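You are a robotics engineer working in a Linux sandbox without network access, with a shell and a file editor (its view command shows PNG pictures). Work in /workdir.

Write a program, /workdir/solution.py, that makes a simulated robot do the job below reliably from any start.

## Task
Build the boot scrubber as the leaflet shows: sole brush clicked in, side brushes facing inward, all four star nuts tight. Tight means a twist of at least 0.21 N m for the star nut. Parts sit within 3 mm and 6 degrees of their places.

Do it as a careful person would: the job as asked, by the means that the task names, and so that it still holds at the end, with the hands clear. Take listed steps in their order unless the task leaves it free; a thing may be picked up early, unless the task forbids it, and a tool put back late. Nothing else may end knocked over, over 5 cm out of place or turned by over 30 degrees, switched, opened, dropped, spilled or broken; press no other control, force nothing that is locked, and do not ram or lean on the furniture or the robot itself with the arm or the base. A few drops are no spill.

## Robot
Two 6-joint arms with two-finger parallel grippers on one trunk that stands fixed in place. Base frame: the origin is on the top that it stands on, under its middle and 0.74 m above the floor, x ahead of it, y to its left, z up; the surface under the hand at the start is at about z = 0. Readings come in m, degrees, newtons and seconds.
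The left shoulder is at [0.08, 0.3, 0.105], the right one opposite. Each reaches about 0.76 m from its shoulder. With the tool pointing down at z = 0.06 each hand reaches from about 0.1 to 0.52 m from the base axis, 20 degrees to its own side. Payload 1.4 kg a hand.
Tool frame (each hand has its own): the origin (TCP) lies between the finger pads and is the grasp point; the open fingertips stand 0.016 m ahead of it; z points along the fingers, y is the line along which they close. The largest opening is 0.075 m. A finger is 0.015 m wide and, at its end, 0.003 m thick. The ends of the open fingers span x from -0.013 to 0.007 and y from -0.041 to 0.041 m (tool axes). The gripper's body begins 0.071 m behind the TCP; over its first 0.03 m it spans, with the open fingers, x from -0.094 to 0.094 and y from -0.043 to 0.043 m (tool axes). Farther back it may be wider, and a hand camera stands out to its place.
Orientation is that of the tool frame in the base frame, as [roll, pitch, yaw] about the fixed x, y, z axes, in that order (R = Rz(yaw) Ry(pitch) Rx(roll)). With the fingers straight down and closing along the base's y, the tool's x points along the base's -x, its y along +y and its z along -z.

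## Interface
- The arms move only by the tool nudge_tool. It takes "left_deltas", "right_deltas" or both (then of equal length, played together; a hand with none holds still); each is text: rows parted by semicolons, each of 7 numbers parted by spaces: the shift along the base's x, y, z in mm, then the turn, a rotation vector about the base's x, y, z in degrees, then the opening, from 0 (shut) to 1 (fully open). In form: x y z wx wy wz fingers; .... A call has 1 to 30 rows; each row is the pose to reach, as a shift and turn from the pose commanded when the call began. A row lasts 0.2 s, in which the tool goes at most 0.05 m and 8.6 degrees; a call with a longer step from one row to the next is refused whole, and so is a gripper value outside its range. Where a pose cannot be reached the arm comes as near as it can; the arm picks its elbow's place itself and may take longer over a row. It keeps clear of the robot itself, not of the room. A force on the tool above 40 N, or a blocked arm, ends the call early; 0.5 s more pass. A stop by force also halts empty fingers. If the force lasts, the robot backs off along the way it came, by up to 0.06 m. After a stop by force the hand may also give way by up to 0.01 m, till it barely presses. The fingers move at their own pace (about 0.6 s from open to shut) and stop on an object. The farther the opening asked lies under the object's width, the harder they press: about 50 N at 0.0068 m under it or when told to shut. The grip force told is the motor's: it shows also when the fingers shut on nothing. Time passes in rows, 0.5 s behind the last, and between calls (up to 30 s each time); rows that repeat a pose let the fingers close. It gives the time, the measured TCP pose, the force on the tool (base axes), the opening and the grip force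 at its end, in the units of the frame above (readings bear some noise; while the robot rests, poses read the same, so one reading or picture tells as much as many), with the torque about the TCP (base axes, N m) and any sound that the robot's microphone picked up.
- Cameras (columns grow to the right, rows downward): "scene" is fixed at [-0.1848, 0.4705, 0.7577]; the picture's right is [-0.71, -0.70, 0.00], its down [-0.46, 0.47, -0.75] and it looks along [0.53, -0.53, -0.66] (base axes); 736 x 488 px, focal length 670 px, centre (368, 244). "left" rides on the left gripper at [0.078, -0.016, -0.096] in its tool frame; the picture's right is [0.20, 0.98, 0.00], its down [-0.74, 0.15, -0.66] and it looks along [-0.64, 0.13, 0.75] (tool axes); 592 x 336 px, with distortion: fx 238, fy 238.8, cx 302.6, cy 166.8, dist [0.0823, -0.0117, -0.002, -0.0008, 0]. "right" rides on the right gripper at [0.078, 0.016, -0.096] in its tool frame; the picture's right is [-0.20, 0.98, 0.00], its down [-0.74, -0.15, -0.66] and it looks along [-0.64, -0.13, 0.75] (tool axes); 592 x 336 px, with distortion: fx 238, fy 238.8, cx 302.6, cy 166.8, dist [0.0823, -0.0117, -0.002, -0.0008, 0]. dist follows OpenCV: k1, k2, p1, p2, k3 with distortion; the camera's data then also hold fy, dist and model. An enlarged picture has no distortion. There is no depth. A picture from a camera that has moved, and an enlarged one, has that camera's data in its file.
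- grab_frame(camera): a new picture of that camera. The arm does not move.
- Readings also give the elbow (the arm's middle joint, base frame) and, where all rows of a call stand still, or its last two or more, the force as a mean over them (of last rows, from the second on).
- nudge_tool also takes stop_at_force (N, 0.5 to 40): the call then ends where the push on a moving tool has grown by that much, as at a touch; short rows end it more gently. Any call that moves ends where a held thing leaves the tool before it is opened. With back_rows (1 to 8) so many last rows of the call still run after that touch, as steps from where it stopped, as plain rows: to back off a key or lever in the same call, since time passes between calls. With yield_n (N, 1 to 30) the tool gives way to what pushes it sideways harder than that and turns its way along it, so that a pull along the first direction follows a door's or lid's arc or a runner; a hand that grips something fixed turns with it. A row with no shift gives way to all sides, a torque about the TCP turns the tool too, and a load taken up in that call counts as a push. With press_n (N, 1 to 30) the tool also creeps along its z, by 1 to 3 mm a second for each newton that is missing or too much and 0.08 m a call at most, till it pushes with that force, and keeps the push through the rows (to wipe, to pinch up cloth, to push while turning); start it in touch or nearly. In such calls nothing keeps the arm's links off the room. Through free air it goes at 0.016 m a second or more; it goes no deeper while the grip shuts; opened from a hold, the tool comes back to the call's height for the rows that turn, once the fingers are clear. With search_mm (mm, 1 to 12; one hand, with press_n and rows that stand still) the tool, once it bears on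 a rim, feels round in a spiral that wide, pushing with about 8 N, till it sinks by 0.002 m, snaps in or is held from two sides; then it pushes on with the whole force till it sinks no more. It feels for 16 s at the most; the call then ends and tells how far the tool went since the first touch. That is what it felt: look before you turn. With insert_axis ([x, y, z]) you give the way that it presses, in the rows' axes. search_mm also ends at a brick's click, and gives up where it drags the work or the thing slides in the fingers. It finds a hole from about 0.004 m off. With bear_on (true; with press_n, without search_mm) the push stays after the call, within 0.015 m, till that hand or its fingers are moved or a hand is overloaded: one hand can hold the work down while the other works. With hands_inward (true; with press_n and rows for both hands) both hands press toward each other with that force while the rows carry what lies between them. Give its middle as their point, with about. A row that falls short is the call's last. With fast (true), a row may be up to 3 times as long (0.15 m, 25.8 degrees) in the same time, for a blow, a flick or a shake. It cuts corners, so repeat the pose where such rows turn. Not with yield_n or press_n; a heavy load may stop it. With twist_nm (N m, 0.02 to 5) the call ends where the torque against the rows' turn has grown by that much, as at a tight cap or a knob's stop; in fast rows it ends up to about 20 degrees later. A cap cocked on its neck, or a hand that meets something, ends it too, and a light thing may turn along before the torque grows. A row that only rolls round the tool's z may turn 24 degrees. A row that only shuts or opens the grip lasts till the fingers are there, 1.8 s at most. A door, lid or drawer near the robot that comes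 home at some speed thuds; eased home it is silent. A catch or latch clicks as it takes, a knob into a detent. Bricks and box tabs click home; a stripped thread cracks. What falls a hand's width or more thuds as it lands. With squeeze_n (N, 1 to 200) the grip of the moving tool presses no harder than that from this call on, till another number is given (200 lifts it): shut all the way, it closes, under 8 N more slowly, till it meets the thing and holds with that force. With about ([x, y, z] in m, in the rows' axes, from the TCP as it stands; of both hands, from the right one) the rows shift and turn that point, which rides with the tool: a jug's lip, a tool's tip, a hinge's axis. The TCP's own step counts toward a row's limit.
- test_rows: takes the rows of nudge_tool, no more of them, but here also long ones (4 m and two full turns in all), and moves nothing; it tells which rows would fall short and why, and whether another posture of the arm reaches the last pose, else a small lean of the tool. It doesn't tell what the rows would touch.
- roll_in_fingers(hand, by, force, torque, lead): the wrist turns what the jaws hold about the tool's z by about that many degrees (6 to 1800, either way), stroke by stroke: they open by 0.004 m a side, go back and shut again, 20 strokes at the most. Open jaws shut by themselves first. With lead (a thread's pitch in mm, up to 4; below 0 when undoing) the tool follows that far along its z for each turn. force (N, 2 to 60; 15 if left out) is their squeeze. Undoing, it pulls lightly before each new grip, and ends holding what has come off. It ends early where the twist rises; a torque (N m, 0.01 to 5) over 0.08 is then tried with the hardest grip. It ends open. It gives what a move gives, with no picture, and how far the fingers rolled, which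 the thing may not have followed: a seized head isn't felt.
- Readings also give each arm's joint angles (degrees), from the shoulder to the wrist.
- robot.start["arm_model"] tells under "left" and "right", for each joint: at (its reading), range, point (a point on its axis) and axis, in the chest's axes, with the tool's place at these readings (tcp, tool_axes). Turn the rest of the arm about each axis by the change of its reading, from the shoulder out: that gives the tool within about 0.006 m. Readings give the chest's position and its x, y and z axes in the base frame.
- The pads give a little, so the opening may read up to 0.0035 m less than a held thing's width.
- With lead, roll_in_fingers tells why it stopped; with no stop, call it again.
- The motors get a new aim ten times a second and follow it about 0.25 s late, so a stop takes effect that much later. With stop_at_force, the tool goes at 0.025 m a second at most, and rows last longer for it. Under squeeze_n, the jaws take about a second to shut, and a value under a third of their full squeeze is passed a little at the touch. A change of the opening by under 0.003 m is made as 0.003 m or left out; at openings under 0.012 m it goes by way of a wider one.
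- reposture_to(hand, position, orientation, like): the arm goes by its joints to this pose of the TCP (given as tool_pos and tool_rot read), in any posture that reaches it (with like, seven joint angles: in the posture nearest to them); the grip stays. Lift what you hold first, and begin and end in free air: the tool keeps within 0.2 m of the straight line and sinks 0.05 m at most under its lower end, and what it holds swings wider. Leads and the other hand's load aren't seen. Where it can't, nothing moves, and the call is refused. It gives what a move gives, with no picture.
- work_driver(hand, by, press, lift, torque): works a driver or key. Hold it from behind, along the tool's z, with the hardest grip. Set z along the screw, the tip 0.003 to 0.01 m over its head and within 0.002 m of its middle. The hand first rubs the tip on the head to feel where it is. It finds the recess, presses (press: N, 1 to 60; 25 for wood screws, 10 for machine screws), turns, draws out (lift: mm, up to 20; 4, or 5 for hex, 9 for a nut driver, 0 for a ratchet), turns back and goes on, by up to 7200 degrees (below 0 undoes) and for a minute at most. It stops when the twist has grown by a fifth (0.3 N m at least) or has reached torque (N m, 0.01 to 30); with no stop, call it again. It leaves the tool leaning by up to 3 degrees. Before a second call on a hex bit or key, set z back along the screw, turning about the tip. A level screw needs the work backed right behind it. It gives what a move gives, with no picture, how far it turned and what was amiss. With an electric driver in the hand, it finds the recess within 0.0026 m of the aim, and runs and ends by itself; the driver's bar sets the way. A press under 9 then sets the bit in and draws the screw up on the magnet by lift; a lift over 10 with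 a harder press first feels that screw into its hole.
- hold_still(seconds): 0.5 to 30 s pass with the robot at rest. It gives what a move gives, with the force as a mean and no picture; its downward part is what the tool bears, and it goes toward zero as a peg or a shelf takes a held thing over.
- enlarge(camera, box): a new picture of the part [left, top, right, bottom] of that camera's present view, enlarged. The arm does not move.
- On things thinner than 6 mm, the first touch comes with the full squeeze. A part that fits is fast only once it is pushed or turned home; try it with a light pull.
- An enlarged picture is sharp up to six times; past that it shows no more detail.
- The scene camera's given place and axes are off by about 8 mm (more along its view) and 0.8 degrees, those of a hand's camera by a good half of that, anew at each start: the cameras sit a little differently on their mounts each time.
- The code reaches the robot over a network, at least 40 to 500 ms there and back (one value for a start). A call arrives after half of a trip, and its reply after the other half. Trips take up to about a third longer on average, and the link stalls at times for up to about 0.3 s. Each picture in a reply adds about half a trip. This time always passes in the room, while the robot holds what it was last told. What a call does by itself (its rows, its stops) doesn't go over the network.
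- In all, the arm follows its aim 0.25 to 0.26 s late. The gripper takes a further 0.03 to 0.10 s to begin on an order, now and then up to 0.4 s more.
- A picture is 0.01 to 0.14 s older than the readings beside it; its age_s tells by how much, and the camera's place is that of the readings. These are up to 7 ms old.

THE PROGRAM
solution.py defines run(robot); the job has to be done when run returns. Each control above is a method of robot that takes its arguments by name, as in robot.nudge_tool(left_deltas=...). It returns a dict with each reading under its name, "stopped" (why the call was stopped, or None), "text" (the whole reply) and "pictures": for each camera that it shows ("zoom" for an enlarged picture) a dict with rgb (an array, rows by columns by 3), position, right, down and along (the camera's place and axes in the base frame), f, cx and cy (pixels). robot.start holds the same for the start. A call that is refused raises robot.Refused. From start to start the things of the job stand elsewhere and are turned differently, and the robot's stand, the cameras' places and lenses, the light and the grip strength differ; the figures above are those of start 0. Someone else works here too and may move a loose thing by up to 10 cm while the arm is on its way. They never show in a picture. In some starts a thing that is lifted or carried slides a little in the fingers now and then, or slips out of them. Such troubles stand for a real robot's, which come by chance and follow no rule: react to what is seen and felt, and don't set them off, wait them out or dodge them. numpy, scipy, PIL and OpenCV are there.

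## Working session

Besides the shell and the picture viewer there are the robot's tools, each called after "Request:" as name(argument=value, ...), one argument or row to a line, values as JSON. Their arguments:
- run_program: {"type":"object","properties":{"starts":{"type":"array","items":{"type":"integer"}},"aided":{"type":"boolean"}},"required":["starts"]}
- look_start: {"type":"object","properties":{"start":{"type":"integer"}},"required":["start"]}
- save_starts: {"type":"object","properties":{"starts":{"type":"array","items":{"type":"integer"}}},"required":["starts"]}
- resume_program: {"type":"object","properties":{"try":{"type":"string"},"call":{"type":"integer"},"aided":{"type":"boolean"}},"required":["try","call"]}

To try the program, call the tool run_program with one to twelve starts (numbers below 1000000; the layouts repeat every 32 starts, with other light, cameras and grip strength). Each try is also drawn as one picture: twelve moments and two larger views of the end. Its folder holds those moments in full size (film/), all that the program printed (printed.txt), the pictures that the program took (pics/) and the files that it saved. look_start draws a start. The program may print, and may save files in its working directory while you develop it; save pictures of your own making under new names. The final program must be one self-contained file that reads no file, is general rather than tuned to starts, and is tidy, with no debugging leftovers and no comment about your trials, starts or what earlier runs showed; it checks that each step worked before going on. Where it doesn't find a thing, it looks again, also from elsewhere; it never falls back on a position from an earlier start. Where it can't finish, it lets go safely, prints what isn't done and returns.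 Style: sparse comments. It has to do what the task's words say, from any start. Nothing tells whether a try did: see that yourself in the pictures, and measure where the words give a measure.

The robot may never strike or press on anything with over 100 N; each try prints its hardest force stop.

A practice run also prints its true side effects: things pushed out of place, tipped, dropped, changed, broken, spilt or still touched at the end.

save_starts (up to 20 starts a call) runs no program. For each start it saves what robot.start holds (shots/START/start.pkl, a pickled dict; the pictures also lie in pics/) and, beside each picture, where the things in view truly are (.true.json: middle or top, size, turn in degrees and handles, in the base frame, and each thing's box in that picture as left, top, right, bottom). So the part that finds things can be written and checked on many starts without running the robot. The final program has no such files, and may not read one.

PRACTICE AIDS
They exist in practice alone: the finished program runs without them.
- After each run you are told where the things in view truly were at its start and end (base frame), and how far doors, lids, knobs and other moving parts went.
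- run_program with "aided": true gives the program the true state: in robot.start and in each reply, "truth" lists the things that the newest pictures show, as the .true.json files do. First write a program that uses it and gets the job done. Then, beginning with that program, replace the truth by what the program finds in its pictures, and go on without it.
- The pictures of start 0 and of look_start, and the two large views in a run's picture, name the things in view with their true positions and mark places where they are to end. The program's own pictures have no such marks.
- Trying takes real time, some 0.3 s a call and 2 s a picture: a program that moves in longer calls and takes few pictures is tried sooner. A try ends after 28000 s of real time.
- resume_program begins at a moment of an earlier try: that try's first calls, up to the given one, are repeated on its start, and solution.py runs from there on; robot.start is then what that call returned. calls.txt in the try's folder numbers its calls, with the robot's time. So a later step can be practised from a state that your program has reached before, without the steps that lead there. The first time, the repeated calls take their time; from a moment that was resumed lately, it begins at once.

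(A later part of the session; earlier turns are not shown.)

```bash
cd /workdir && cat src/e_arm.py && cat dev/tow2.py && cat dev/hooks.py
```

```text
# ---------------------------------------------------------------- moving an arm

STIFFNESS = np.array([80.0, 80, 80, 10, 10, 10])
FRICTION = np.radians([0.25, 0.55, 0.45, 0.45, 0.55, 0.3])
SHAKE = np.radians([0.6, 1, -1, 1, 1, 0.7])
OPEN = 0.075


class Failed(Exception):
    """A step did not work out."""


class Arm:
    """One arm. Its q are joint readings, its poses are true poses in the room."""

    def __init__(self, robot, hand, cal, heard):
        self.robot, self.hand, self.cal, self.heard = robot, hand, cal, heard
        self.side = 1 if hand == "left" else -1
        self.held, self.in_hand, self.grasped, self.span, self.shots = None, None, None, 0, []
        self.read(robot.start)
        self.resync()
        self.opening = min(self.width, OPEN)

    def read(self, reply):
        self.reply, self.reading = reply, read_pose(reply, self.hand)
        self.q = ik(self.hand, self.reading)
        self.width = reply[self.hand + "_gripper_width"]
        self.force = np.array(reply[self.hand + "_ft_force"])
        self.heard.append(reply.get("heard", ""))
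        return reply

    def slipped(self):
        """Whether the fingers no longer span what they gripped."""
        return self.held is not None and self.width < max(self.span - 0.005, 0.001)

    def resync(self):
        """Takes the measured pose for the commanded one."""
        self.aim = self.q.copy()
        self.sent = fk(self.hand, self.aim + self.lean_into(self.aim))

    def tool(self):
        return self.cal.tool(self.hand, self.q)

    def sighted(self):
        """The readings with the joints' play taken into account."""
        return self.q + PLAY * np.tanh((ik(self.hand, self.sent) - self.lean_into(self.aim) - self.q) / 0.004)

    def aimed(self):
        return self.cal.tool(self.hand, self.aim)

    def joints(self, T):
        q = self.cal.joints(self.hand, T)
        if margin(q) < -1:
            raise Failed("the %s arm can't reach there" % self.hand)
        return q

    def lean_into(self, q, force=(0, 0, 0), torque=(0, 0, 0), at=(0, 0, 0)):
        """How far past q to command, so as to bear the load and exert this force (at a point of the tool)."""
        T, points, axes = chain(self.hand, q)
        moment = np.cross(apply(T, at) - points, force) + torque
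        if self.held is not None:
            middle = apply(T @ self.in_hand, self.held.shape.middle)
            moment = moment + np.cross(middle - points, UP * WEIGHT[self.held.kind])
        return (moment * axes).sum(1) / STIFFNESS

    def play(self, aims, extra=0.0, **options):
        """Runs through joint aims, one a row; extra is added to the commands."""
        poses = [self.sent]
        for q, more in zip(aims, np.broadcast_to(extra, (len(aims), 6))):
            A, B = poses[-1], fk(self.hand, np.clip(q + self.lean_into(q) + more, Q_LOW, Q_HIGH))
            d, a = apart(A, B)
            n = int(max(d / 0.048, a / (8.3 * DEG))) + 1
            poses += [between(A, B, (k + 1) / n) for k in range(n)]
        for k in range(1, len(poses), 30):
            R, p = self.sent[:3, :3], self.sent[:3, 3]
            text = ";".join(" ".join("%.3f" % v for v in [*(T[:3, 3] - p) * 1000, *rotvec(T[:3, :3] @ R.T) / DEG, self.opening / OPEN])
                            for T in poses[k:k + 30])
            try:
                reply = self.read(self.robot.nudge_tool(**{self.hand + "_deltas": text}, **options))
            except self.robot.Refused as why:
                raise Failed(str(why))
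            self.sent = poses[k:k + 30][-1]
            trouble = reply["stopped"] or next((key for key in reply if "out of reach" in key), None)
            if trouble or self.slipped():
                self.resync()
                raise Failed(trouble or "the %s has slipped" % self.held.kind)
        self.aim = np.array(aims[-1])

    def sweep(self, path):
        """Follows straight lines in joint space."""
        step = 0.03 if self.held else 0.04
        aims, q0 = [], self.aim
        for q1 in path:
            n = 1
            while True:
                leg = q0 + (q1 - q0) * np.linspace(0, 1, n + 1)[:, None]
                poses = [fk(self.hand, q) for q in leg]
                longest = max(max(d / step, a / (7 * DEG)) for d, a in map(apart, poses, poses[1:]))
                if longest <= 1:
                    break
                n = int(n * longest) + 1
            aims += list(leg[1:])
            q0 = q1
        self.play([(self.aim + aims[0]) / 2] + aims + aims[-1:])
        d, a = apart(self.tool(), self.aimed())
        if d > 0.02 or a > 6 * DEG:
            self.resync()
            raise Failed("the %s arm didn't get there" % self.hand)

    def line(self, T, step):
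        A = self.aimed()
        d, a = apart(A, T)
        n = int(max(d / step, a / (step * 5))) + 1
        return np.array([self.joints(between(A, T, u)) for u in np.linspace(0, 1, n + 1)[1:]])

    def glide(self, T, step=0.004, **options):
        """Goes straight to T, leading each joint by its friction."""
        aims = self.line(T, step)
        lead = FRICTION * np.tanh((aims[-1] - self.aim) / (0.4 * DEG))
        self.play([*aims, aims[-1], aims[-1]], [lead] * (len(aims) + 1) + [lead * 0.5], **options)

    def trim(self, T):
        """Leans on the joints till the tool has come as low as T."""
        for _ in range(3):
            if self.tool()[2, 3] - T[2, 3] > 0.0015:
                self.play([self.aim] * 3, ik(self.hand, self.sent) - self.lean_into(self.aim) - self.q)

    def settle(self, T, within=0.0012):
        """Shakes the joints free of their friction, so that the tool comes to rest at T."""
        q = self.joints(T)
        size = np.r_[np.linspace(1.5, 0.4, 12) * (-1) ** np.arange(12), 0]
        for _ in range(3):
            lead = list(self.line(T, 0.012)) if np.abs(q - self.aim).max() > DEG else []
            self.play(lead + [q] * 13, np.r_[np.zeros(len(lead)), size][:, None] * SHAKE)
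            d, a = apart(self.tool(), T)
            if np.linalg.norm((self.tool() - T)[:3, 3] * [1, 1, 0.5]) < within and a < 0.5 * DEG:
                return
            trust = 1 if d > 0.003 else 0.5
            self.sent = fk(self.hand, ik(self.hand, self.sent) + trust * (self.q - q))

    def push(self, T, force):
        """Bears down at T with this force."""
        q = self.joints(T)
        self.play([q] * 5, [self.lean_into(q, -UP * max(force - less, 0)) for less in (3, 1.5, 0, 0, 0)])

    def wiggle(self, T, first, last):
        """Feels round T in a level spiral."""
        turn = [r * rz(k * np.pi / 3)[:, 0] for k, r in enumerate(np.linspace(first, last, 18))]
        self.play([self.joints(shifted(T, d)) for d in [*turn, 0]])

    def follow(self, poses, force=0, **options):
        """Runs through tool poses, one a row, bearing down with this force."""
        aims = np.array([self.joints(T) for T in [*poses, poses[-1]]])
        lead = FRICTION * np.tanh(np.diff([self.aim, *aims], axis=0) / (0.3 * DEG))
        self.play(aims, lead + [self.lean_into(q, -UP * force) for q in aims], **options)

    def screw(self, poses, torque):
        """Turns what is gripped through these poses; gives how far it went and whether the torque stopped it."""
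        start, stalled = self.tool(), False
        try:
            self.follow(poses[1:], 2, twist_nm=torque)
        except Failed as why:
            if "twist" not in str(why) and "torque" not in str(why):
                raise
            stalled = True
        return (0.5 - yaw_of(self.tool() @ inv(start))) % (2 * np.pi) - 0.5, stalled

    def unwind(self, poses):
        """Goes back to the first of these poses, by way of the others."""
        here = int(np.argmin([apart(self.aimed(), T)[1] for T in poses]))
        self.follow(poses[here::-1])

    def grip(self, opening, **options):
        self.opening = float(np.clip(opening, 0, OPEN))
        self.read(self.robot.nudge_tool(**{self.hand + "_deltas": "0 0 0 0 0 0 %.3f" % (self.opening / OPEN)}, **options))

    def hand_balls(self, opening):
        finger = FINGER_BALLS + [0, opening / 2, 0, 0]
        return np.vstack([finger, finger * [1, -1, 1, 1], PALM_BALLS * [1, -self.side, 1, 1]])

    def balls(self, q, opening=None, held=True):
        """Balls that cover what the arm holds, its hand and (the last nine) its links."""
        T, points, _ = self.cal.chain(self.hand, q)
        load = [placed(T @ self.in_hand, BALLS[self.held.kind])] if held and self.held else []
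        u = np.linspace(0, 1, 6)[:, None]
        links = np.vstack([points[3] + (points[2] - points[3]) * u, points[2] + (points[1] - points[2]) * u[1:4]])
        return np.vstack([*load, placed(T, self.hand_balls(self.width if opening is None else opening)), np.c_[links, [0.045] * 9]])

    def shapes(self, q, width):
        """The arm's solids with their poses."""
        T, points, _ = self.cal.chain(self.hand, q)
        out = [(PALM, T)] + [(FINGERS[s], T @ pose(None, [0, s * width / 2, 0])) for s in (-1, 1)]
        for a, b in (points[1:3], points[2:4]):
            out.append((LIMB, pose(rz(np.arctan2(*(b - a)[1::-1])) @ ry(np.arccos(unit(b - a)[2])), a)))
        return out
exec(open('/workdir/dev/offline.py').read())
def steps(job,thing,n=5):
    for k in range(n):
        t=time.process_time();ways=job.ways_to_pick(thing);t1=time.process_time()
        print('  at',thing.middle()*1000,'yaw %.0f'%(yaw_of(thing.T)/DEG),'ways',len(ways),ways and '%.1f'%ways[0].cost,'cpu %.1f'%(t1-t))
        if ways and ways[0].cost<9: break
        arm,G,shift=job.plan_tow(thing)
        if arm is None: print('  no tow');break
        print('    tow',arm.hand,'lean %.0f'%lean(G),np.round(job.cal.joints(arm.hand,G)/DEG),apply(inv(thing.T)@G,[0,0,.0145])*1000,shift*1000,'cpu %.1f'%(time.process_time()-t1));thing.T=towed(thing,G[:3,3],shift)
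job=true_job(4);steps(job,job.all_of('sole brush')[0])
job=load_job('031_start190',345);steps(job,job.all_of('scraper bar')[0])
job=load_job('031_start167',682);steps(job,job.loose('nut')[0])


# ======== dev only
import pickle, time, os, builtins
np.set_printoptions(precision=2,suppress=True,linewidth=200)
_out=open('out.txt','w');_t=[0];_c=[0];_k=[0];os.makedirs('o',exist_ok=True)
def print(*a,**k): builtins.print('%d|%d'%(_c[0],_t[0]),*a,file=_out,flush=True)
class Logged:
    def __init__(s,r): s.r=r;s.start=r.start;s.Refused=r.Refused;s.truth=r.start.get('truth');s.last=r.start
    def __getattr__(s,name):
        def f(**k):
            r=getattr(s.r,name)(**k);_c[0]+=1;_t[0]=r.get('time_s',_t[0]);s.last=r
            if 'truth' in r: s.truth=r['truth']
            for a in r:
                if 'reach' in a or 'sound' in a or 'hear' in a or 'twist' in a: print('   !',a,r[a])
            if r.get('stopped'): print('   ! stopped',r['stopped'])
            return r
        return f
def v6(T): x=untwist(T);return np.r_[x[:3]*1000,x[3:]/DEG]
def overlay(view,items,tag):
    sc=1.5;im=cv2.resize(view.rgb[:,:,::-1],None,fx=sc,fy=sc,interpolation=cv2.INTER_CUBIC)
    for shape,T,hides in items:
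        e=edge_profiles(view,shape,T,3,hides)
        for u in ([] if e is None else e['uv']):
            u=np.round((u+.5)*sc-.5).astype(int);im[u[1],u[0]]=(0,0,255);im[u[1],u[0]+1]=(0,255,255)
    _k[0]+=1;name='o/%03d_%s.jpg'%(_c[0],tag.replace(' ',''));cv2.imwrite(name,im,[1,88])
def wrapm(cls,name,after):
    f=getattr(cls,name)
    def g(s,*a,**k):
        t=time.process_time();r=f(s,*a,**k);after(s,r,time.process_time()-t,*a,**k);return r
    setattr(cls,name,g)
_fits=[]
wrapm(Fit,'__init__',lambda s,r,dt,*a,**k:_fits.append(s) or (len(_fits)>50 and _fits.pop(0)))
def _sf(s,r,dt,view,*a,**k):
    f=_fits[-1];print(' frame',view.name,'sup %.2f'%f.support,f.count,'x',np.r_[f.x[:3]*1000,f.x[3:]/DEG],'sd',np.sqrt(np.diag(f.cov))[:3]*1000,'' if r is not None else 'REJECTED')
    sh,hi=s.outline(s.frame);overlay(view,[(sh,r if r is not None else f.T,hi)],'frame')
wrapm(Cell,'sight_frame',_sf)
_views=[]
wrapm(Cell,'look',lambda s,r,dt,*a,**k:setattr(r,'call',_c[0]) or _views.append(r) or (len(_views)>5 and _views.pop(0)))
def _st(s,f,dt,view,thing,*a,**k):
    print(' thing',thing.kind,'sup %.2f'%f.support,f.count,'x',np.r_[f.x[:3]*1000,f.x[3:]/DEG]);overlay(view,[(thing.shape,f.T,s.in_the_way([thing]))],thing.kind)
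    if thing.seat is not None: print('   seat',thing.seat,'off',(apply(f.T,thing.shape.middle)-thing.middle())@s.frame.T[:3,:3]*1000)
wrapm(Job,'sight_thing',_st)
def _sh(s,f,dt,arm):
    print(' held sup %.2f'%f.support,f.count,'views',len(arm.shots),'x',np.r_[f.x[:3]*1000,f.x[3:]/DEG],'cpu %.1f'%dt);overlay(_views[-1],[(arm.held.shape,f.T,())],'held')
wrapm(Job,'sight_held',_sh)
def show(arm,tag=''):
    print(' ',tag,arm.hand,'at',arm.tool()[:3,3]*1000,'err',(arm.tool()[:3,3]-arm.aimed()[:3,3])*1000,'dq',(arm.q-arm.aim)/DEG,'F',arm.force,'M',arm.reply[arm.hand+'_ft_torque'],'w %.1f'%(arm.width*1000))
wrapm(Survey,'find_frame',lambda s,r,dt,v:print('find_frame',v.name,r,[round(f.support,2) for f in _fits[-4:]]))
wrapm(Survey,'cover',lambda s,r,dt,*a:print('cover cpu %.1f'%dt))
for _n in('settle','glide','grip','push','wiggle','trim'): wrapm(Arm,_n,lambda s,r,dt,*a,_n=_n,**k:show(s,_n+(' %g'%a[1] if _n=='push' else '')))
def _lean(G): return np.arccos(-G[2,2].clip(-1,1))/DEG*(1 if G[2,0]<0 else -1)
def _way(t,w): return w and '%s cost %.1f lean %.0f skew %.0f open %.0f'%(w.arm.hand,w.cost,_lean(t.T@w.turn@w.grip),np.linalg.norm(rotvec(w.skew[:3,:3]))/DEG,w.opening*1000)
wrapm(Job,'next_move',lambda s,r,dt,k:print('PLAN',k,r[0].middle()*1000,'tilt %.0f'%(np.arccos(r[0].T[2,2].clip(-1,1))/DEG),'seat',r[1],_way(r[0],r[2]),'cpu %.1f'%dt))
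wrapm(Job,'plan_detour',lambda s,r,dt,t,*a:print('DETOUR',t.kind,_way(t,r[0]),r[1] is not None and r[1][:3,3]*1000,'cpu %.1f'%dt))
wrapm(Job,'plan_handover',lambda s,r,dt,g,t,*a:print('HANDOVER',t.kind,g.hand,r[1] and (np.round(r[0]/DEG),fk(g.hand,r[0])[:3,3],'cost %.1f'%r[1].cost,r[1].grip[:3,3]*1000),'cpu %.1f'%dt))
wrapm(Job,'plan_tow',lambda s,r,dt,t:print('TOW',t.kind,r[0] and (r[0].hand,'lean %.0f'%_lean(r[1]),np.round(s.cal.joints(r[0].hand,r[1])/DEG),apply(inv(t.T)@r[1],[0,0,.0145])*1000,r[2]*1000,'yaw %.0f -> %.0f'%(yaw_of(t.T)/DEG,yaw_of(towed(t,r[1][:3,3],r[2]))/DEG),apply(towed(t,r[1][:3,3],r[2]),t.shape.middle)*1000),'cpu %.1f'%dt))
wrapm(Job,'strays',lambda s,r,dt,k:print('STRAYS',k,' '.join('%.2f(%.0f,%.0f,%.0f)'%(v,*apply(T,SHAPES[k].middle)*1000) for v,T in sorted(r,key=lambda f:-f[0])[:4]),'cpu %.1f'%dt))
wrapm(Job,'find_leaflet',lambda s,r,dt,a:print('LEAFLET',r,len(s.all_of('leaflet')),'cpu %.1f'%dt))
wrapm(Job,'plan_strokes',lambda s,r,dt,k:print('STROKES',k,r[0] and (r[0].hand,len(r[1]),round(_lean(r[1][0]))),'cpu %.1f'%dt))
wrapm(Job,'misfit',lambda s,r,dt,v,t,F:print('MISFIT',t.kind,'%.1f'%(r*1000)))
wrapm(Arm,'screw',lambda s,r,dt,*a:show(s,'SCREW %.0f %s lag %.1f'%(r[0]/DEG,r[1],yaw_of(s.tool()@inv(s.aimed()))/DEG)))
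def before(cls,name,fn):
    f=getattr(cls,name)
    def g(s,*a,**k): fn(s,*a,**k);return f(s,*a,**k)
    setattr(cls,name,g)
before(Job,'adopt',lambda s,kind,found,need:print('ADOPT',kind,need,' '.join('%.2f(%.0f,%.0f,@%.0f)'%(v,*apply(T,SHAPES[kind].middle)[:2]*1000,np.arccos(T[2,2].clip(-1,1))/DEG) for v,T in sorted(found,key=lambda f:-f[0])[:COUNT[kind]+2])))
_why=[]
class Enough(Exception): pass
def _tr(s,why):
    print('TROUBLE',why);_why.append(str(why))
    if _why.count(str(why))>4 or len(_why)>globals().get("_why_limit",12): dump(s);raise Enough
before(Job,'recover',_tr)
before(Job,'get_clear',lambda s,arm,*a:print('  get_clear',arm.hand,len(a)))
wrapm(Job,'examine',lambda s,r,dt,k,T:print('EXAMINE',k,'%.2f'%r[0],apply(r[1],SHAPES[k].middle)*1000,'tilt %.0f'%(np.arccos(r[1][2,2].clip(-1,1))/DEG),'cpu %.1f'%dt))
for _n in('fetch','deliver','tighten','press_home','hand_over','recheck','set_aside'): before(Job,_n,lambda s,*a,_n=_n:(print('STEP',_n,'cpu %.0f'%time.process_time()),dump(s)))
before(Job,'survey_again',lambda s,*a:(print('STEP survey_again',a),dump(s)))
wrapm(Job,'survey_again',lambda s,r,dt,*a:dump(s))
wrapm(Cell,'route',lambda s,r,dt,*a:(r is None or dt>1) and print('  route',r and len(r),'cpu %.1f'%dt))
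wrapm(Cell,'calibrate',lambda s,r,dt,arm,*a:print('cal',arm.hand,s.cal.errors(arm.hand)*np.r_[[57.3]*6,[1000]*6,[57.3]*7],'frame',s.cal.x[:3]*[1000,1000,57.3],'cpu %.1f'%dt))
NAMES={'scrubber frame':'frame','spacer sleeve':'sleeve','star nut':'nut','slotted stand':'stand','long peg board':'board'}
def from_truth(job):
    job.robot.grab_frame(camera='scene');job.things=[]
    for t in job.robot.truth:
        kind=NAMES.get(t['name'],t['name']);T=pose(rz(t['yaw']*DEG),[*t['centre'][:2],t['foot_top_z'][0]])
        if kind=='frame': job.frame.T=T;job.cal.loosen(0,T)
        elif kind=='leaflet': job.things+=[Thing(kind,T@mm(0,-96.5,0)),Thing('wall',T@mm(0,100,0))]
        elif kind in SHAPES: job.things.append(Thing(kind,T))
def tell(job,name):
    job.robot.grab_frame(camera='scene');tr=job.robot.truth
    f=[t for t in tr if t['name']=='scrubber frame'][0];F=pose(rz(job.cal.x[2]),[*f['centre'][:2],0])
    print('TRUTH frame',f['centre'],f['yaw'],[(apply(inv(F),t['centre'])*1000,t['yaw']-f['yaw'],t['tilt'],t['foot_top_z']) for t in tr if NAMES.get(t['name'],t['name'])==name and np.linalg.norm(apply(inv(F),t['centre'])[:2])<.16])
wrapm(Cell,'sight_fingers',lambda s,f,dt,arm:print('fingers',arm.hand,'sup %.2f'%f.support,v6(f.T)))
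ARMKEYS='aim sent opening in_hand grasped span'.split()
def dump(job):
    d=dict(cal=job.cal.__dict__,frame=job.frame.T,things=[{k:v for k,v in t.__dict__.items() if k!='shape'} for t in job.things],gains=job.gains,views=[dict(call=v.call,name=v.name,q=v.q,arms=v.arms) for v in job.views],leash=job.leash,snap=job.snapped(),mishaps=job.mishaps,last=job.last_seen,
      arms={h:dict({k:getattr(a,k,None) for k in ARMKEYS},held=a.held and job.things.index(a.held)) for h,a in job.arms.items()})
    pickle.dump(d,open('state_%d.pkl'%_c[0],'wb'))
def restore(robot,blob):
    import base64,zlib
    d=pickle.loads(zlib.decompress(base64.b64decode(blob)))
    start=dict(robot.hold_still(seconds=.5));start['pictures']={c:robot.grab_frame(camera=c)['pictures'][c] for c in('scene','left','right')}
    robot.start=start;job=Job(robot);job.cal.__dict__.update(d['cal']);job.frame.T=d['frame'];job.gains=d['gains'];job.leash=d.get('leash',9);job.heard.append('snap'*d['snap']);job.mishaps=d['mishaps'];job.last_seen=d.get('last',{})
    for t in d['things']: job.things.append(Thing(t['kind'],t['T']));job.things[-1].__dict__.update(t);job.things[-1].tight=t.get('tight',t['checked'])
    for h,a in job.arms.items(): a.__dict__.update(d['arms'][h]);a.held=None if a.held is None else job.things[a.held];a.shots=[]
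    return job
_run=run
def run(robot):
    import traceback
    robot=Logged(robot)
    try:
        if 'BLOB' in globals():
            job=restore(robot,BLOB)
            if 'resumed' in globals(): resumed(job)
            else: job.survey=lambda:None;job.build();job.leave();print('END',job.undone())
        elif 'work' in globals(): work(Job(robot))
        else: _run(robot)
    except Exception: print('CRASH',traceback.format_exc())
    import resource;print('CPU %.0f s, %.0f MB'%(time.process_time(),resource.getrusage(resource.RUSAGE_SELF).ru_maxrss/1024))
```

```bash
cd /workdir && cat src/f_cell.py && cat src/c_parts.py
```

```text
# ---------------------------------------------------------------- the work cell

LEVERS = np.array([0.5, 0.45, 0.4, 0.25, 0.2, 0.1])


class Cell:
    """What is known of the room, with looking and free moves."""

    def __init__(self, robot):
        self.robot = robot
        self.cal = Calibration(robot.start)
        self.heard = []
        self.arms = {h: Arm(robot, h, self.cal, self.heard) for h in HANDS}
        self.gains = {name: grey_balance(pic["rgb"]) for name, pic in robot.start["pictures"].items()}
        self.lens = {name: View(pic, self.gains[name]) for name, pic in robot.start["pictures"].items()}
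        self.frame, self.things = Thing("frame", np.eye(4)), []
        self.rng = np.random.default_rng(1)
        self.leash = 0.33
        self.views, self.mishaps, self.stops, self.acting = [], [], [], None
        self.last_seen, self.searches, self.examined = {}, defaultdict(int), defaultdict(list)

    def other(self, arm):
        return self.arms[HANDS[arm.hand == "left"]]

    def standing(self, skip=()):
        held = [arm.held for arm in self.arms.values()]
        return [t for t in [self.frame] + self.things if t not in held and t not in skip]

    def solids(self, skip=()):
        return [(t.shape, t.T) for t in self.standing(skip)]

    def clearance(self, arm, q, opening=None, held=True, skip=(), more=(), within=0.02):
        balls = arm.balls(q, opening, held)
        P, r = balls[:, :3], balls[:, 3]
        outward = np.linalg.norm(P[:, :2] - BASE[arm.hand][:2], axis=1) + r
        least = min((P[:, 2] - r + 0.006 * (r < 0.003)).min(), self.leash + within - outward.max(),
                    GUARDED[arm.hand].gap(np.eye(4), balls[:-3], within))
        low, high = (P - r[:, None]).min(0) - within, (P + r[:, None]).max(0) + within
        for t in [*self.standing(skip), *more]:
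            middle = t.middle()
            if np.linalg.norm(middle - np.clip(middle, low, high)) < np.linalg.norm(t.shape.high - t.shape.middle):
                least = min(least, t.shape.gap(t.T, balls, within))
        return least

    def room(self, kind, T):
        """The gap between a part at pose T and what stands about."""
        return min(shape.gap(S, placed(T, BALLS[kind])) for shape, S in [(FIXTURES, np.eye(4)), *self.solids()])

    def arm_gap(self, arm, q):
        A, B = arm.balls(q), self.other(arm).balls(self.other(arm).aim)
        return min(ball_gap(A, B), ball_gap(A[A[:, 3] > 0.009], B[B[:, 3] > 0.009]) - 0.03)

    def hub(self, arm, heading, roll, radius=0.3, height=0.21):
        """Joints for a drawn-in pose above everything on the table."""
        p = BASE[arm.hand] * [1, 1, 0] + rz(heading) @ [radius, 0, height]
        q = ik(arm.hand, pose(tool_down(heading, (0.3 + 2 * (height - 0.15) + max(radius - 0.35, 0) * 1.5)), p))
        return np.r_[q[:5], roll]

    def raised(self, arm, q, by):
        T = shifted(arm.cal.tool(arm.hand, q), UP * by)
        for lean in (0, 0.15, 0.3, 0.45, 0.6):
            up = arm.cal.joints(arm.hand, pose(rz(q[0]) @ ry(-lean) @ rz(-q[0]) @ T[:3, :3], T[:3, 3]))
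            if margin(up) > 1:
                return up
        return q

    def route(self, arm, goal, room):
        ends = [(fk(arm.hand, q), min(self.clearance(arm, q, within=room), self.arm_gap(arm, q))) for q in (arm.aim, goal)]
        known = {}

        def free(a, b):
            key = (a.tobytes(), b.tobytes())
            if key not in known:
                n = int(np.abs(b - a) @ LEVERS / 0.02) + 2
                known[key] = all(clear(a + (b - a) * u) for u in self.rng.permutation(n)[:, None] / n + 1 / n)
            return known[key]

        def clear(q):
            T = fk(arm.hand, q)
            need = min(room, *(gap - 0.002 + 0.12 * apart(T, E)[0] for E, gap in ends))
            if any(np.abs(q - stop) @ LEVERS < 2.5 * need for who, stop in self.stops if who is arm):
                return False
            return self.clearance(arm, q, within=room) >= need and self.arm_gap(arm, q) >= need

        def vias(q):
            back = self.cal.joints(arm.hand, backed(self.cal.tool(arm.hand, q), 0.06))
            return [q] + [self.raised(arm, q, by) for by in (0.04, 0.08, 0.14)] + [back] * (margin(back) > 1)

        paths = [[a, b, goal] for a in vias(arm.aim) for b in vias(goal)]
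        for size in ((0.38, 0.2), (0.3, 0.21), (0.24, 0.22), (0.28, 0.3)):
            hubs = [self.hub(arm, q[0], q[5], *size) for q in (arm.aim, goal)]
            paths += [[a, *hubs, b, goal] for a in vias(arm.aim) for b in vias(goal)]
        paths.sort(key=lambda path: np.abs(np.diff([arm.aim] + path, axis=0)).max(1).sum())
        for path in paths:
            legs = [(a, b) for a, b in zip([arm.aim] + path, path) if np.abs(a - b).max() > 1e-9]
            if all(free(a, b) for a, b in legs):
                return [b for _, b in legs]
        return None

    def travel(self, arm, goal, room=0.018):
        """Moves through free air to joints or to a tool pose."""
        goal = arm.joints(goal) if goal.ndim == 2 else goal
        path = self.route(arm, goal, room)
        if path is None and not self.other(arm).held and not self.parked(self.other(arm)):
            self.park(self.other(arm))
            path = self.route(arm, goal, room)
        if path is None:
            path = self.route(arm, goal, room / 3)
        if path is None:
            raise Failed("no free way for the %s arm" % arm.hand)
        self.take(arm, path)

    def take(self, arm, path):
        """Follows a route; a place where that ends early is kept clear of from then on."""
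        try:
            if path:
                arm.sweep(path)
        except Failed:
            self.stops.append((arm, arm.q))
            self.get_clear(arm)
            raise

    def get_clear(self, arm, first=()):
        """Moves a hand a few centimetres: to one of the first poses, or else where it has most room."""
        def room(T):
            qs = [self.cal.joints(arm.hand, between(arm.aimed(), T, u)) for u in (0.3, 0.6, 1)]
            if min(map(margin, qs)) < 0:
                return -np.inf
            return sum(min(self.clearance(arm, q, within=0.06), self.arm_gap(arm, q)) for q in qs)

        others = [shifted(arm.aimed(), 0.04 * unit([*xy, z])) for xy in ring(1, 8) for z in (0, 1)] + [shifted(arm.aimed(), UP * 0.04)]
        for T in [*first, *sorted(others, key=room)[:-6:-1]]:
            with suppress(Failed):
                arm.glide(T, 0.008)
                return arm.resync() if apart(arm.tool(), T)[0] > 0.007 else None

    def rest(self, arm):
        return self.hub(arm, arm.side * 1.4, 0, 0.27, 0.22)

    def parked(self, arm):
        return np.abs(arm.aim - self.rest(arm)).max() < 0.02

    def park(self, arm):
        for _ in range(3):
            path = self.route(arm, self.rest(arm), 0.018) or self.route(arm, self.rest(arm), 0.006)
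            if path is None and not self.parked(arm):
                self.get_clear(arm)
                continue
            with suppress(Failed):
                return self.take(arm, path)

    def look(self, name, points=None, box=None):
        """A picture with the calibrated pose; enlarged to a box, or so as to show the given points."""
        arm, lens = self.arms.get(name), self.lens[name]
        if points is not None:
            lens.T = self.cal.camera(name, arm and arm.q)[0]
            uv = np.clip(lens.project(points), 0, lens.size)
            size = np.clip(max(np.ptp(uv, axis=0) / lens.size), 1 / 6, 1) * lens.size
            low = np.clip((uv.min(0) + uv.max(0) - size) / 2, 0, lens.size - size)
            box = *low, *(low + size)
        if box is None:
            reply = self.robot.grab_frame(camera=name)
        else:
            reply = self.robot.enlarge(camera=name, box=[int(v) for v in box])
        self.heard.append(reply.get("heard", ""))
        view = View(next(iter(reply["pictures"].values())), self.gains[name])
        view.name, view.q = name, arm and arm.sighted()
        view.arms = {h: (a.q, a.width) for h, a in self.arms.items()}
        self.place_view(view)
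        self.expose(view)
        return view

    def expose(self, view):
        """Scales a picture so that the bare table always looks equally bright."""
        uv = np.stack(np.meshgrid(*[np.linspace(5, n - 6, 24) for n in view.size]), -1).reshape(-1, 2)
        P, colour = view.on_plane(uv, 0), sample(view.rgb, uv) * view.gains
        bare = (np.ptp(colour, axis=1) < 0.12 * colour.mean(1)) & (colour.mean(1) > 70) & (np.abs(P[:, :2] - [0.35, 0]) < [0.35, 0.6]).all(1)
        bare[bare] = ~hidden(view, P[bare], view.hides + self.solids())
        if bare.sum() > 20:
            view.gains = view.gains * np.float32(160 / np.median(colour[bare]))

    def place_view(self, view):
        view.T = self.cal.camera(view.name, view.q)[0]
        view.hides = [(FIXTURES, np.eye(4))] + [s for h, state in view.arms.items() for s in self.arms[h].shapes(*state)]
        if view.name in HANDS:
            view.tool = self.cal.tool(view.name, view.q)

    def in_the_way(self, but):
        held = [(arm.held.shape, arm.tool() @ arm.in_hand) for arm in self.arms.values() if arm.held not in (None, *but)]
        return held + [(t.shape, t.T) for t in self.standing(but) if t.kind != "wall"]

    def outline(self, thing):
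        """A thing's shape and what lies before it; the frame comes with the parts that are fixed on it."""
        fixed = [t for t in self.things if t.checked and t.kind != "nut"] if thing is self.frame else []
        parts = [(thing.shape, np.eye(4), 1)] + [(t.shape, t.place, 0.5 * (t.kind != "sleeve")) for t in fixed]
        return joined(parts), self.in_the_way([thing, *fixed])

    def sight_landmark(self, view, thing, mark, need):
        """Fits a landmark in a view and learns from it; gives its pose as this view has it, or None."""
        shape, hides = self.outline(thing)
        cov = self.cal.spread(view.name, view.q, mark)
        sd = np.sqrt(np.diag(cov))
        start = np.clip(2.5 * (sd[:3].max() + 0.12 * sd[3:].max()), 0.004, 0.035)
        reaches = [r for r in (0.035, 0.025, 0.018, 0.012, 0.008, 0.005, 0.003) if r < start * 1.3] + [0.002, 0.001, 0.001]
        args = [view], shape, self.cal.place(mark), cov, reaches, hides
        fit = Fit(*args)
        if fit.support < 0.55 and start > 0.004 and fit.count > 100:
            size, axes = np.linalg.eigh(cov[:3, :3])
            steps = cov[:, :3] @ axes[:, 1:] / np.sqrt(size[1:])
            fit = max(fit, best_fit(np.vstack([ring(1.2, 6), ring(2.4, 8)]) @ steps.T, *args), key=lambda f: f.support)
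        if fit.support < need:
            return None
        M = inv(view.T) @ fit.T
        measured = fit.T @ twist(np.linalg.solve(fit.info + 25 * np.eye(6), np.linalg.solve(cov, fit.x)))
        self.cal.add(view.name, view.q, inv(view.T) @ measured, fit.info, mark)
        thing.T = self.cal.place(mark)
        self.place_view(view)
        return view.T @ M

    def sight_frame(self, view, need=0.45):
        seen = self.sight_landmark(view, self.frame, 0, need)
        self.place_frame()
        return seen

    def place_frame(self):
        self.frame.T = self.cal.place()
        for thing in self.things:
            if thing.seat is not None:
                thing.T = self.frame.T @ thing.place

    def sight_fingers(self, arm):
        return self.cal.sight_fingers(arm.hand, [View(self.robot.start["pictures"][arm.hand], self.gains[arm.hand]), self.look(arm.hand)])

    def viewpoints(self, arm, count, headings, good=lambda C: True):
        """Random joint poses above everything on the table, with their camera poses."""
        out = []
        for _ in range(8000):
            draw = self.rng.uniform
            q = self.hub(arm, draw(*headings), draw(-1.8, 1.8), draw(0.18, min(self.leash - 0.05, 0.48)), draw(0.17, 0.24))
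            q[3:5] += draw(-0.4, 0.4), draw(-0.6, 0.6)
            if margin(q) < 3:
                continue
            T = self.cal.tool(arm.hand, q)
            C = T @ self.cal.eye(arm.hand)
            if T[2, 3] > 0.17 and good(C) and self.clearance(arm, q, within=0.04) > 0.035 and self.arm_gap(arm, q) > 0.03:
                out.append((q, C))
                if len(out) == count:
                    break
        return out

    def calibrate(self, arm, wanted):
        """Shows the frame to a hand's camera from the poses that tell most about the arm."""
        middle = apply(self.frame.T, [0, 0, 0.02])

        def shows(C):
            x, y, z = apply(inv(C), middle)
            return z > 0.15 and abs(x / z) < 0.5 and -0.45 < y / z < -0.1

        def gain(q):
            M, J, noise = self.cal.expected(arm.hand, q)
            blur = np.diag([0.001] * 3 + [0.006] * 3) ** 2 * np.linalg.norm(M[:3, 3]) ** 2 + noise
            return np.linalg.slogdet(np.eye(6) + np.linalg.solve(blur, J @ self.cal.cov @ J.T))[1] - 0.8 * np.abs(q - arm.aim).max()

        heading = bearing(arm.hand, middle)
        poses, good = [q for q, _ in self.viewpoints(arm, 60, (heading - 0.7, heading + 0.7), shows)], 0
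        for _ in range(min(wanted + 4, len(poses))):
            if good < wanted and self.visit(arm, poses.pop(int(np.argmax([gain(q) for q in poses])))):
                view = self.views[-1]
                corners = apply(self.frame.T, self.frame.shape.corners)
                if good and max(np.ptp(view.project(corners), axis=0) / view.size) < 0.6:
                    view = self.look(arm.hand, np.vstack([corners + 0.012, corners - 0.012]))
                good += self.sight_frame(view) is not None
        return good

    def visit(self, arm, q):
        """Goes there and keeps a picture."""
        try:
            self.travel(arm, q, 0.03)
        except Failed:
            return False
        self.views.append(self.look(arm.hand))
        return True


# ---------------------------------------------------------------- the parts (mm)

PLATE, STUD_TOP, MID_Y, SLOT_Y = 15.0, 115.0, 14.5, -93.5
STUDS = [(a * 96.0, MID_Y + b * 62.0) for a in (-1, 1) for b in (-1, 1)]


def frame_shape():
    s = Shape(4).prism(rounded(124.45, 112.0, 17.7), PLATE - 10.6, PLATE, GREEN, foot=0.5)
    for at in STUDS:
        s.prism(ring(3.9, 24, at), PLATE, STUD_TOP - 1.3, METAL, top=0, foot=0)
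        s.prism(ring(2.9, 12, at), STUD_TOP - 1.3, STUD_TOP - 0.3, METAL, side=0, foot=0)
    for a in (-1, 1):
        for b in (-1, 1):
            s.prism(rect(a * 27.6, a * 31, MID_Y + b * 50, MID_Y + b * 80.7), PLATE, PLATE + 4.8, GREEN, .5, .5, .5)
            s.prism(rect(a * 65, a * 80.5, SLOT_Y + b * 3, SLOT_Y + b * 8.9), PLATE, PLATE + 24, GREEN, .6, .6, .6)
        s.prism(rect(-27.6, 27.6, MID_Y + a * 80.7, MID_Y + a * 84.2), PLATE, PLATE + 4.8, GREEN, .5, .5, .5)
        s.prism(rect(a * 80.5, a * 87.8, SLOT_Y - 8.9, SLOT_Y + 8.9), PLATE, PLATE + 24, GREEN, .6, .6, .6)
    return s.done()


def sole_shape():
    s = Shape().prism(rect(-27, 27, -80, 80), 0, 17.5, WOOD)
    s.prism(rect(-23, 23, -60, 60), 17.5, 46, DARK, 0, 0, 0, shrink=-1.5)
    return s.core(blackness, (-15, 15), range(-50, 51, 20), [38]).done()


def side_shape():
    s = Shape().prism(rect(-26, -2, -88, 88), 0, 44, WOOD).prism(rect(-2, 26, -80, 80), 3, 41, WOOD, 0, 0, 0)
    for y in (-62, 62):
        s.bore((-14, y), 4.8, 44).bore((-14, y), 4.8, 0, -1)
    return s.core(woodiness, [14], range(-65, 66, 13), (12, 32)).done()


def stand_shape(bar):
    s = Shape().prism(rect(-65, 65, -30, 30), 0, 8.5, WOOD)
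    if bar:
        s.prism(rect(-80, 80, -2.5, 2.5), 8.5, 53.5, METAL, foot=0)
    for a in (-1, 1):
        for b in (-1, 1):
            s.prism(rect(a * 40, a * 60, b * 3.6, b * 16), 8.5, 24.5, WOOD)
    return s.done()


def nut_shape():
    a = np.arange(56) * 2 * np.pi / 56
    star = ring(13.75 + 1.76 * np.cos(7 * a) + 0.15 * np.cos(14 * a), 56)
    s = Shape(1.5).prism(star, 5.6, 17.5, DARK, side=0.4, foot=0.7, shrink=0.8).prism(ring(8.5, 24), 0, 5.6, DARK, top=0)
    return s.bore((0, 0), 4.25, 17.5).bore((0, 0), 4.25, 0, -1, 1).done()


def board_shape():
    s = Shape(5).prism(rect(-210, 210, -27.5, 27.5), 0, 8.5, WOOD)
    for k in range(8):
        s.prism(ring(3.45, 12, ((k - 3.5) * 50, 0)), 8.5, 19.5, WOOD, 0.5, 0.3, 0)
    return s.core(woodiness, (-200, -185, 185, 200), (-18, 18), [6]).done()


def leaflet_shape(level_edges):
    s = Shape(8).solid([[x, y, z] for x in (-220, 220) for y, z in ((0, 0), (193, 0), (134, 265))], 5)
    face = np.array([[-210, 0, 0], [210, 0, 0], [210, 134, 265], [-210, 134, 265]])
    for a, b, weight in zip(face, np.roll(face, -1, 0), (level_edges, 1) * 2):
        s.edge(a, b, unit([0, -265, 134]), np.zeros(3), 0, METAL, weight)
    return s.done()


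SHAPES = {
    "frame": frame_shape(),
    "sole brush": sole_shape(),
    "scraper bar": Shape().prism(rect(-80, 80, -2.5, 2.5), 0, 45, METAL).done(),
    "sleeve": Shape(1.5).prism(ring(9.0), 0, 38, METAL).bore((0, 0), 4.4, 38).bore((0, 0), 4.4, 0, -1).done(),
    "side brush": side_shape(),
    "nut": nut_shape(),
    "stand": stand_shape(False),
    "stand and bar": stand_shape(True),
    "board": board_shape(),
    "leaflet": leaflet_shape(1),
    "leaflet's sides": leaflet_shape(0),
    "wall": Shape().prism(rect(-1500, 1500, 0, 300), 0, 1500, WOOD, 0, 0, 0).done(),
}


def fixtures(guard=0, side=0):
    """The robot's own mounts and its camera pole, with the room that it keeps round them and round a parked arm."""
    s = Shape().prism(ring(48 + guard / 3, 12), 0, 35 + guard / 3, METAL, 0, 0, 0)
    s.solid([[x + dx, y, z] for x, y in ring(30 + guard * 0.7, 8) for dx, z in ((0, 30), (-160, 543))])
    for y in (-300, 300):
        s.prism(ring(50 + guard, 12, (60, y)), 0, 150 + guard, METAL, 0, 0, 0)
        s.prism(rect(20, 100, y - 100, y + 100), 0, 8, METAL, 0, 0, 0)
    if side:
        s.solid([[x + 60, y + side * at, z] for x, y in ring(94, 12) for at, z in ((322, 90), (262, 440))])
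    return s.done()


def finger_shape(side):
    """One finger in the tool's frame when shut, a little larger than life."""
    cuts = ((18, -14, 7, 4), (-46, -60, 7, 29), (-70, -95, 7, 29))
    return Shape().solid([[x, side * y, z] for z, x0, x1, t in cuts for x in (x0, x1) for y in (0, t)], -1).done()


def finger_outline():
    """The outlines of the open fingers, as their camera sees them."""
    line = np.array([[7.29, 18.87, -42], [7.14, 7.27, -14], [6.84, 4.74, 1], [6.81, 2.1, 15],
                     [4, 0, 13.73], [-3.99, 0, 13.61], [-15.19, -0.14, 1], [-39.08, 1.38, -26]]) + [0, 37.45, 0]
    s = Shape(1.5).solid(np.eye(4)[:, :3])
    for points in (line, line[::-1] * [1, -1, 1]):
        for k in (0, 1, 2, 4, 5, 6):
            s.edge(points[k], points[k + 1], np.array([0.6, 0, -0.8]), np.zeros(3), 0, HOLE, 1)
    return s.done()


def finger_balls():
    balls = []
    for z in (12, 7, 1, -6, -14, -23, -33, -44, -56):
        r = max(np.interp(-z, [-15, -1, 14, 42, 48], [3, 5, 8, 20, 27]) / 2, 2.5)
        back = np.interp(-z, [-14, -1, 26, 39, 49], [-5, -16, -44, -66, -95])
        balls += [[x, r - 0.5, z, r] for x in np.linspace(back + r, 7 - r, int((7 - back) / (1.6 * r)) + 1)]
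    return np.array(balls) / 1000


def filled(low, high):
    """Balls that roughly fill a box."""
    r = min((high - low).min() / 2, 0.009)
    axes = [np.linspace(a + r, b - r, int((b - a - 2 * r) / 0.016) + 2) for a, b in zip(low, high)]
    P = np.unique(np.stack(np.meshgrid(*axes), -1).reshape(-1, 3).round(5), axis=0)
    return np.c_[P, np.full(len(P), r)]


def placed(T, balls):
    return np.c_[apply(T, balls[:, :3]), balls[:, 3]]


def ball_gap(A, B):
    return (cdist(A[:, :3], B[:, :3]) - A[:, 3:] - B[:, 3]).min()


FIXTURES = fixtures()
GUARDED = {"left": fixtures(20, -1), "right": fixtures(20, 1)}
LIMB = Shape().prism(ring(45, 6), -45, 310, METAL, 0, 0, 0).done()
FINGERS = {side: finger_shape(side) for side in (-1, 1)}
FINGER_BALLS, FINGER_OUTLINE = finger_balls(), finger_outline()
PALM = Shape().prism(rect(-95, 8, -60, 60), -190, -60, DARK, 0, 0, 0).done()
PALM_BALLS = np.array([[x, y, -80, 19] for x in (-76, -45, -14) for y in (-36, -12, 12, 36)]
                      + [[x, y, -80, 19] for x in (-60, -30) for y in (-24, 0, 24)]
                      + [[-44, 0, z, r] for z, r in ((-112, 34), (-145, 38), (-175, 42))]
                      + [[x, 15, -121 + x * 0.2, 11] for x in (0, 18, 36, 54)] + [[85, 17.5, -104, 25]]) / 1000
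BALLS = {kind: filled(SHAPES[kind].low, SHAPES[kind].high) for kind in ("scraper bar", "sleeve", "side brush", "nut")}
BALLS["sole brush"] = np.vstack([filled(*box) for box in SHAPES["sole brush"].boxes])


class Thing:
    def __init__(self, kind, T):
        self.kind, self.shape, self.T = kind, SHAPES[kind], T
        self.goal, self.seat, self.place = None, None, None
        self.checked, self.tight, self.turned = False, False, 0.0

    def middle(self):
        return apply(self.T, self.shape.middle)


def mm(x, y, z, turn=0.0):
    return pose(rz(turn * DEG), np.array([x, y, z]) / 1000)


def grips(heading, leans, best, height, along=0, pad=0):
    """Tool poses on a part, each with a cost; height is that of the lowest fingertip."""
    out = []
    for lean in np.radians(leans):
        z = height + 14.5 * np.cos(lean) + max(7 * np.sin(lean), -7 * np.sin(lean))
        at = rz(heading * DEG) @ [-along - pad * np.sin(lean), 0, z] / 1000
        out.append((pose(tool_down(heading * DEG, lean), at), abs(lean / DEG - best) / 25))
    return out


def turns(n):
    return [pose(rz(2 * np.pi * k / n)) for k in range(n)]


GRIPS = {
    "sole brush": grips(90, range(-20, 41, 10), 10, 3, 21),
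    "scraper bar": grips(0, range(-20, 46, 10), 15, 17, 21),
    "sleeve": grips(0, range(-20, 51, 10), 20, 14),
    "side brush": sum((grips(a, range(-30, 41, 10), 10, 11) for a in (90, -90)), []),
    "nut": grips(0, (-20, -10, 0, 5, 10, 15, 20, 25, 30, 35, 40, 45), 10, 4, 1.5, 10),
}
ALIKE = {"sole brush": turns(2), "scraper bar": turns(2), "sleeve": turns(18), "side brush": turns(1), "nut": turns(14)}
FLIPS = {kind: pose(rx(np.pi), UP * SHAPES[kind].high[2]) for kind in ("scraper bar", "sleeve", "side brush")}
LIKES = {kind: same + [S @ FLIPS[kind] for S in same if kind in FLIPS] for kind, same in ALIKE.items()}
ROUND = ("sleeve", "nut")
LONG = ("sole brush", "scraper bar", "side brush")
WEIGHT = {"sole brush": 1.7, "scraper bar": 2.8, "sleeve": 0.3, "side brush": 1.8, "nut": 0.2}
SEATS = {
    "sole brush": [mm(0, MID_Y, PLATE + 1.3)],
    "scraper bar": [mm(0, SLOT_Y, PLATE)],
    "sleeve": [mm(x, y, PLATE + 0.5) for x, y in STUDS],
    "side brush": [mm(-82, MID_Y, PLATE + 38.8), mm(82, MID_Y, PLATE + 38.8, 180)],
    "nut": [mm(x, y, PLATE + 82.3) for x, y in STUDS],
}
ENTRY = {"sole brush": 0.004, "scraper bar": 0.024, "sleeve": 0.1, "side brush": 0.062, "nut": 0.018}
LIFTS = {"sleeve": (0, 0.015, 0.03), "nut": (0.008,)}
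```

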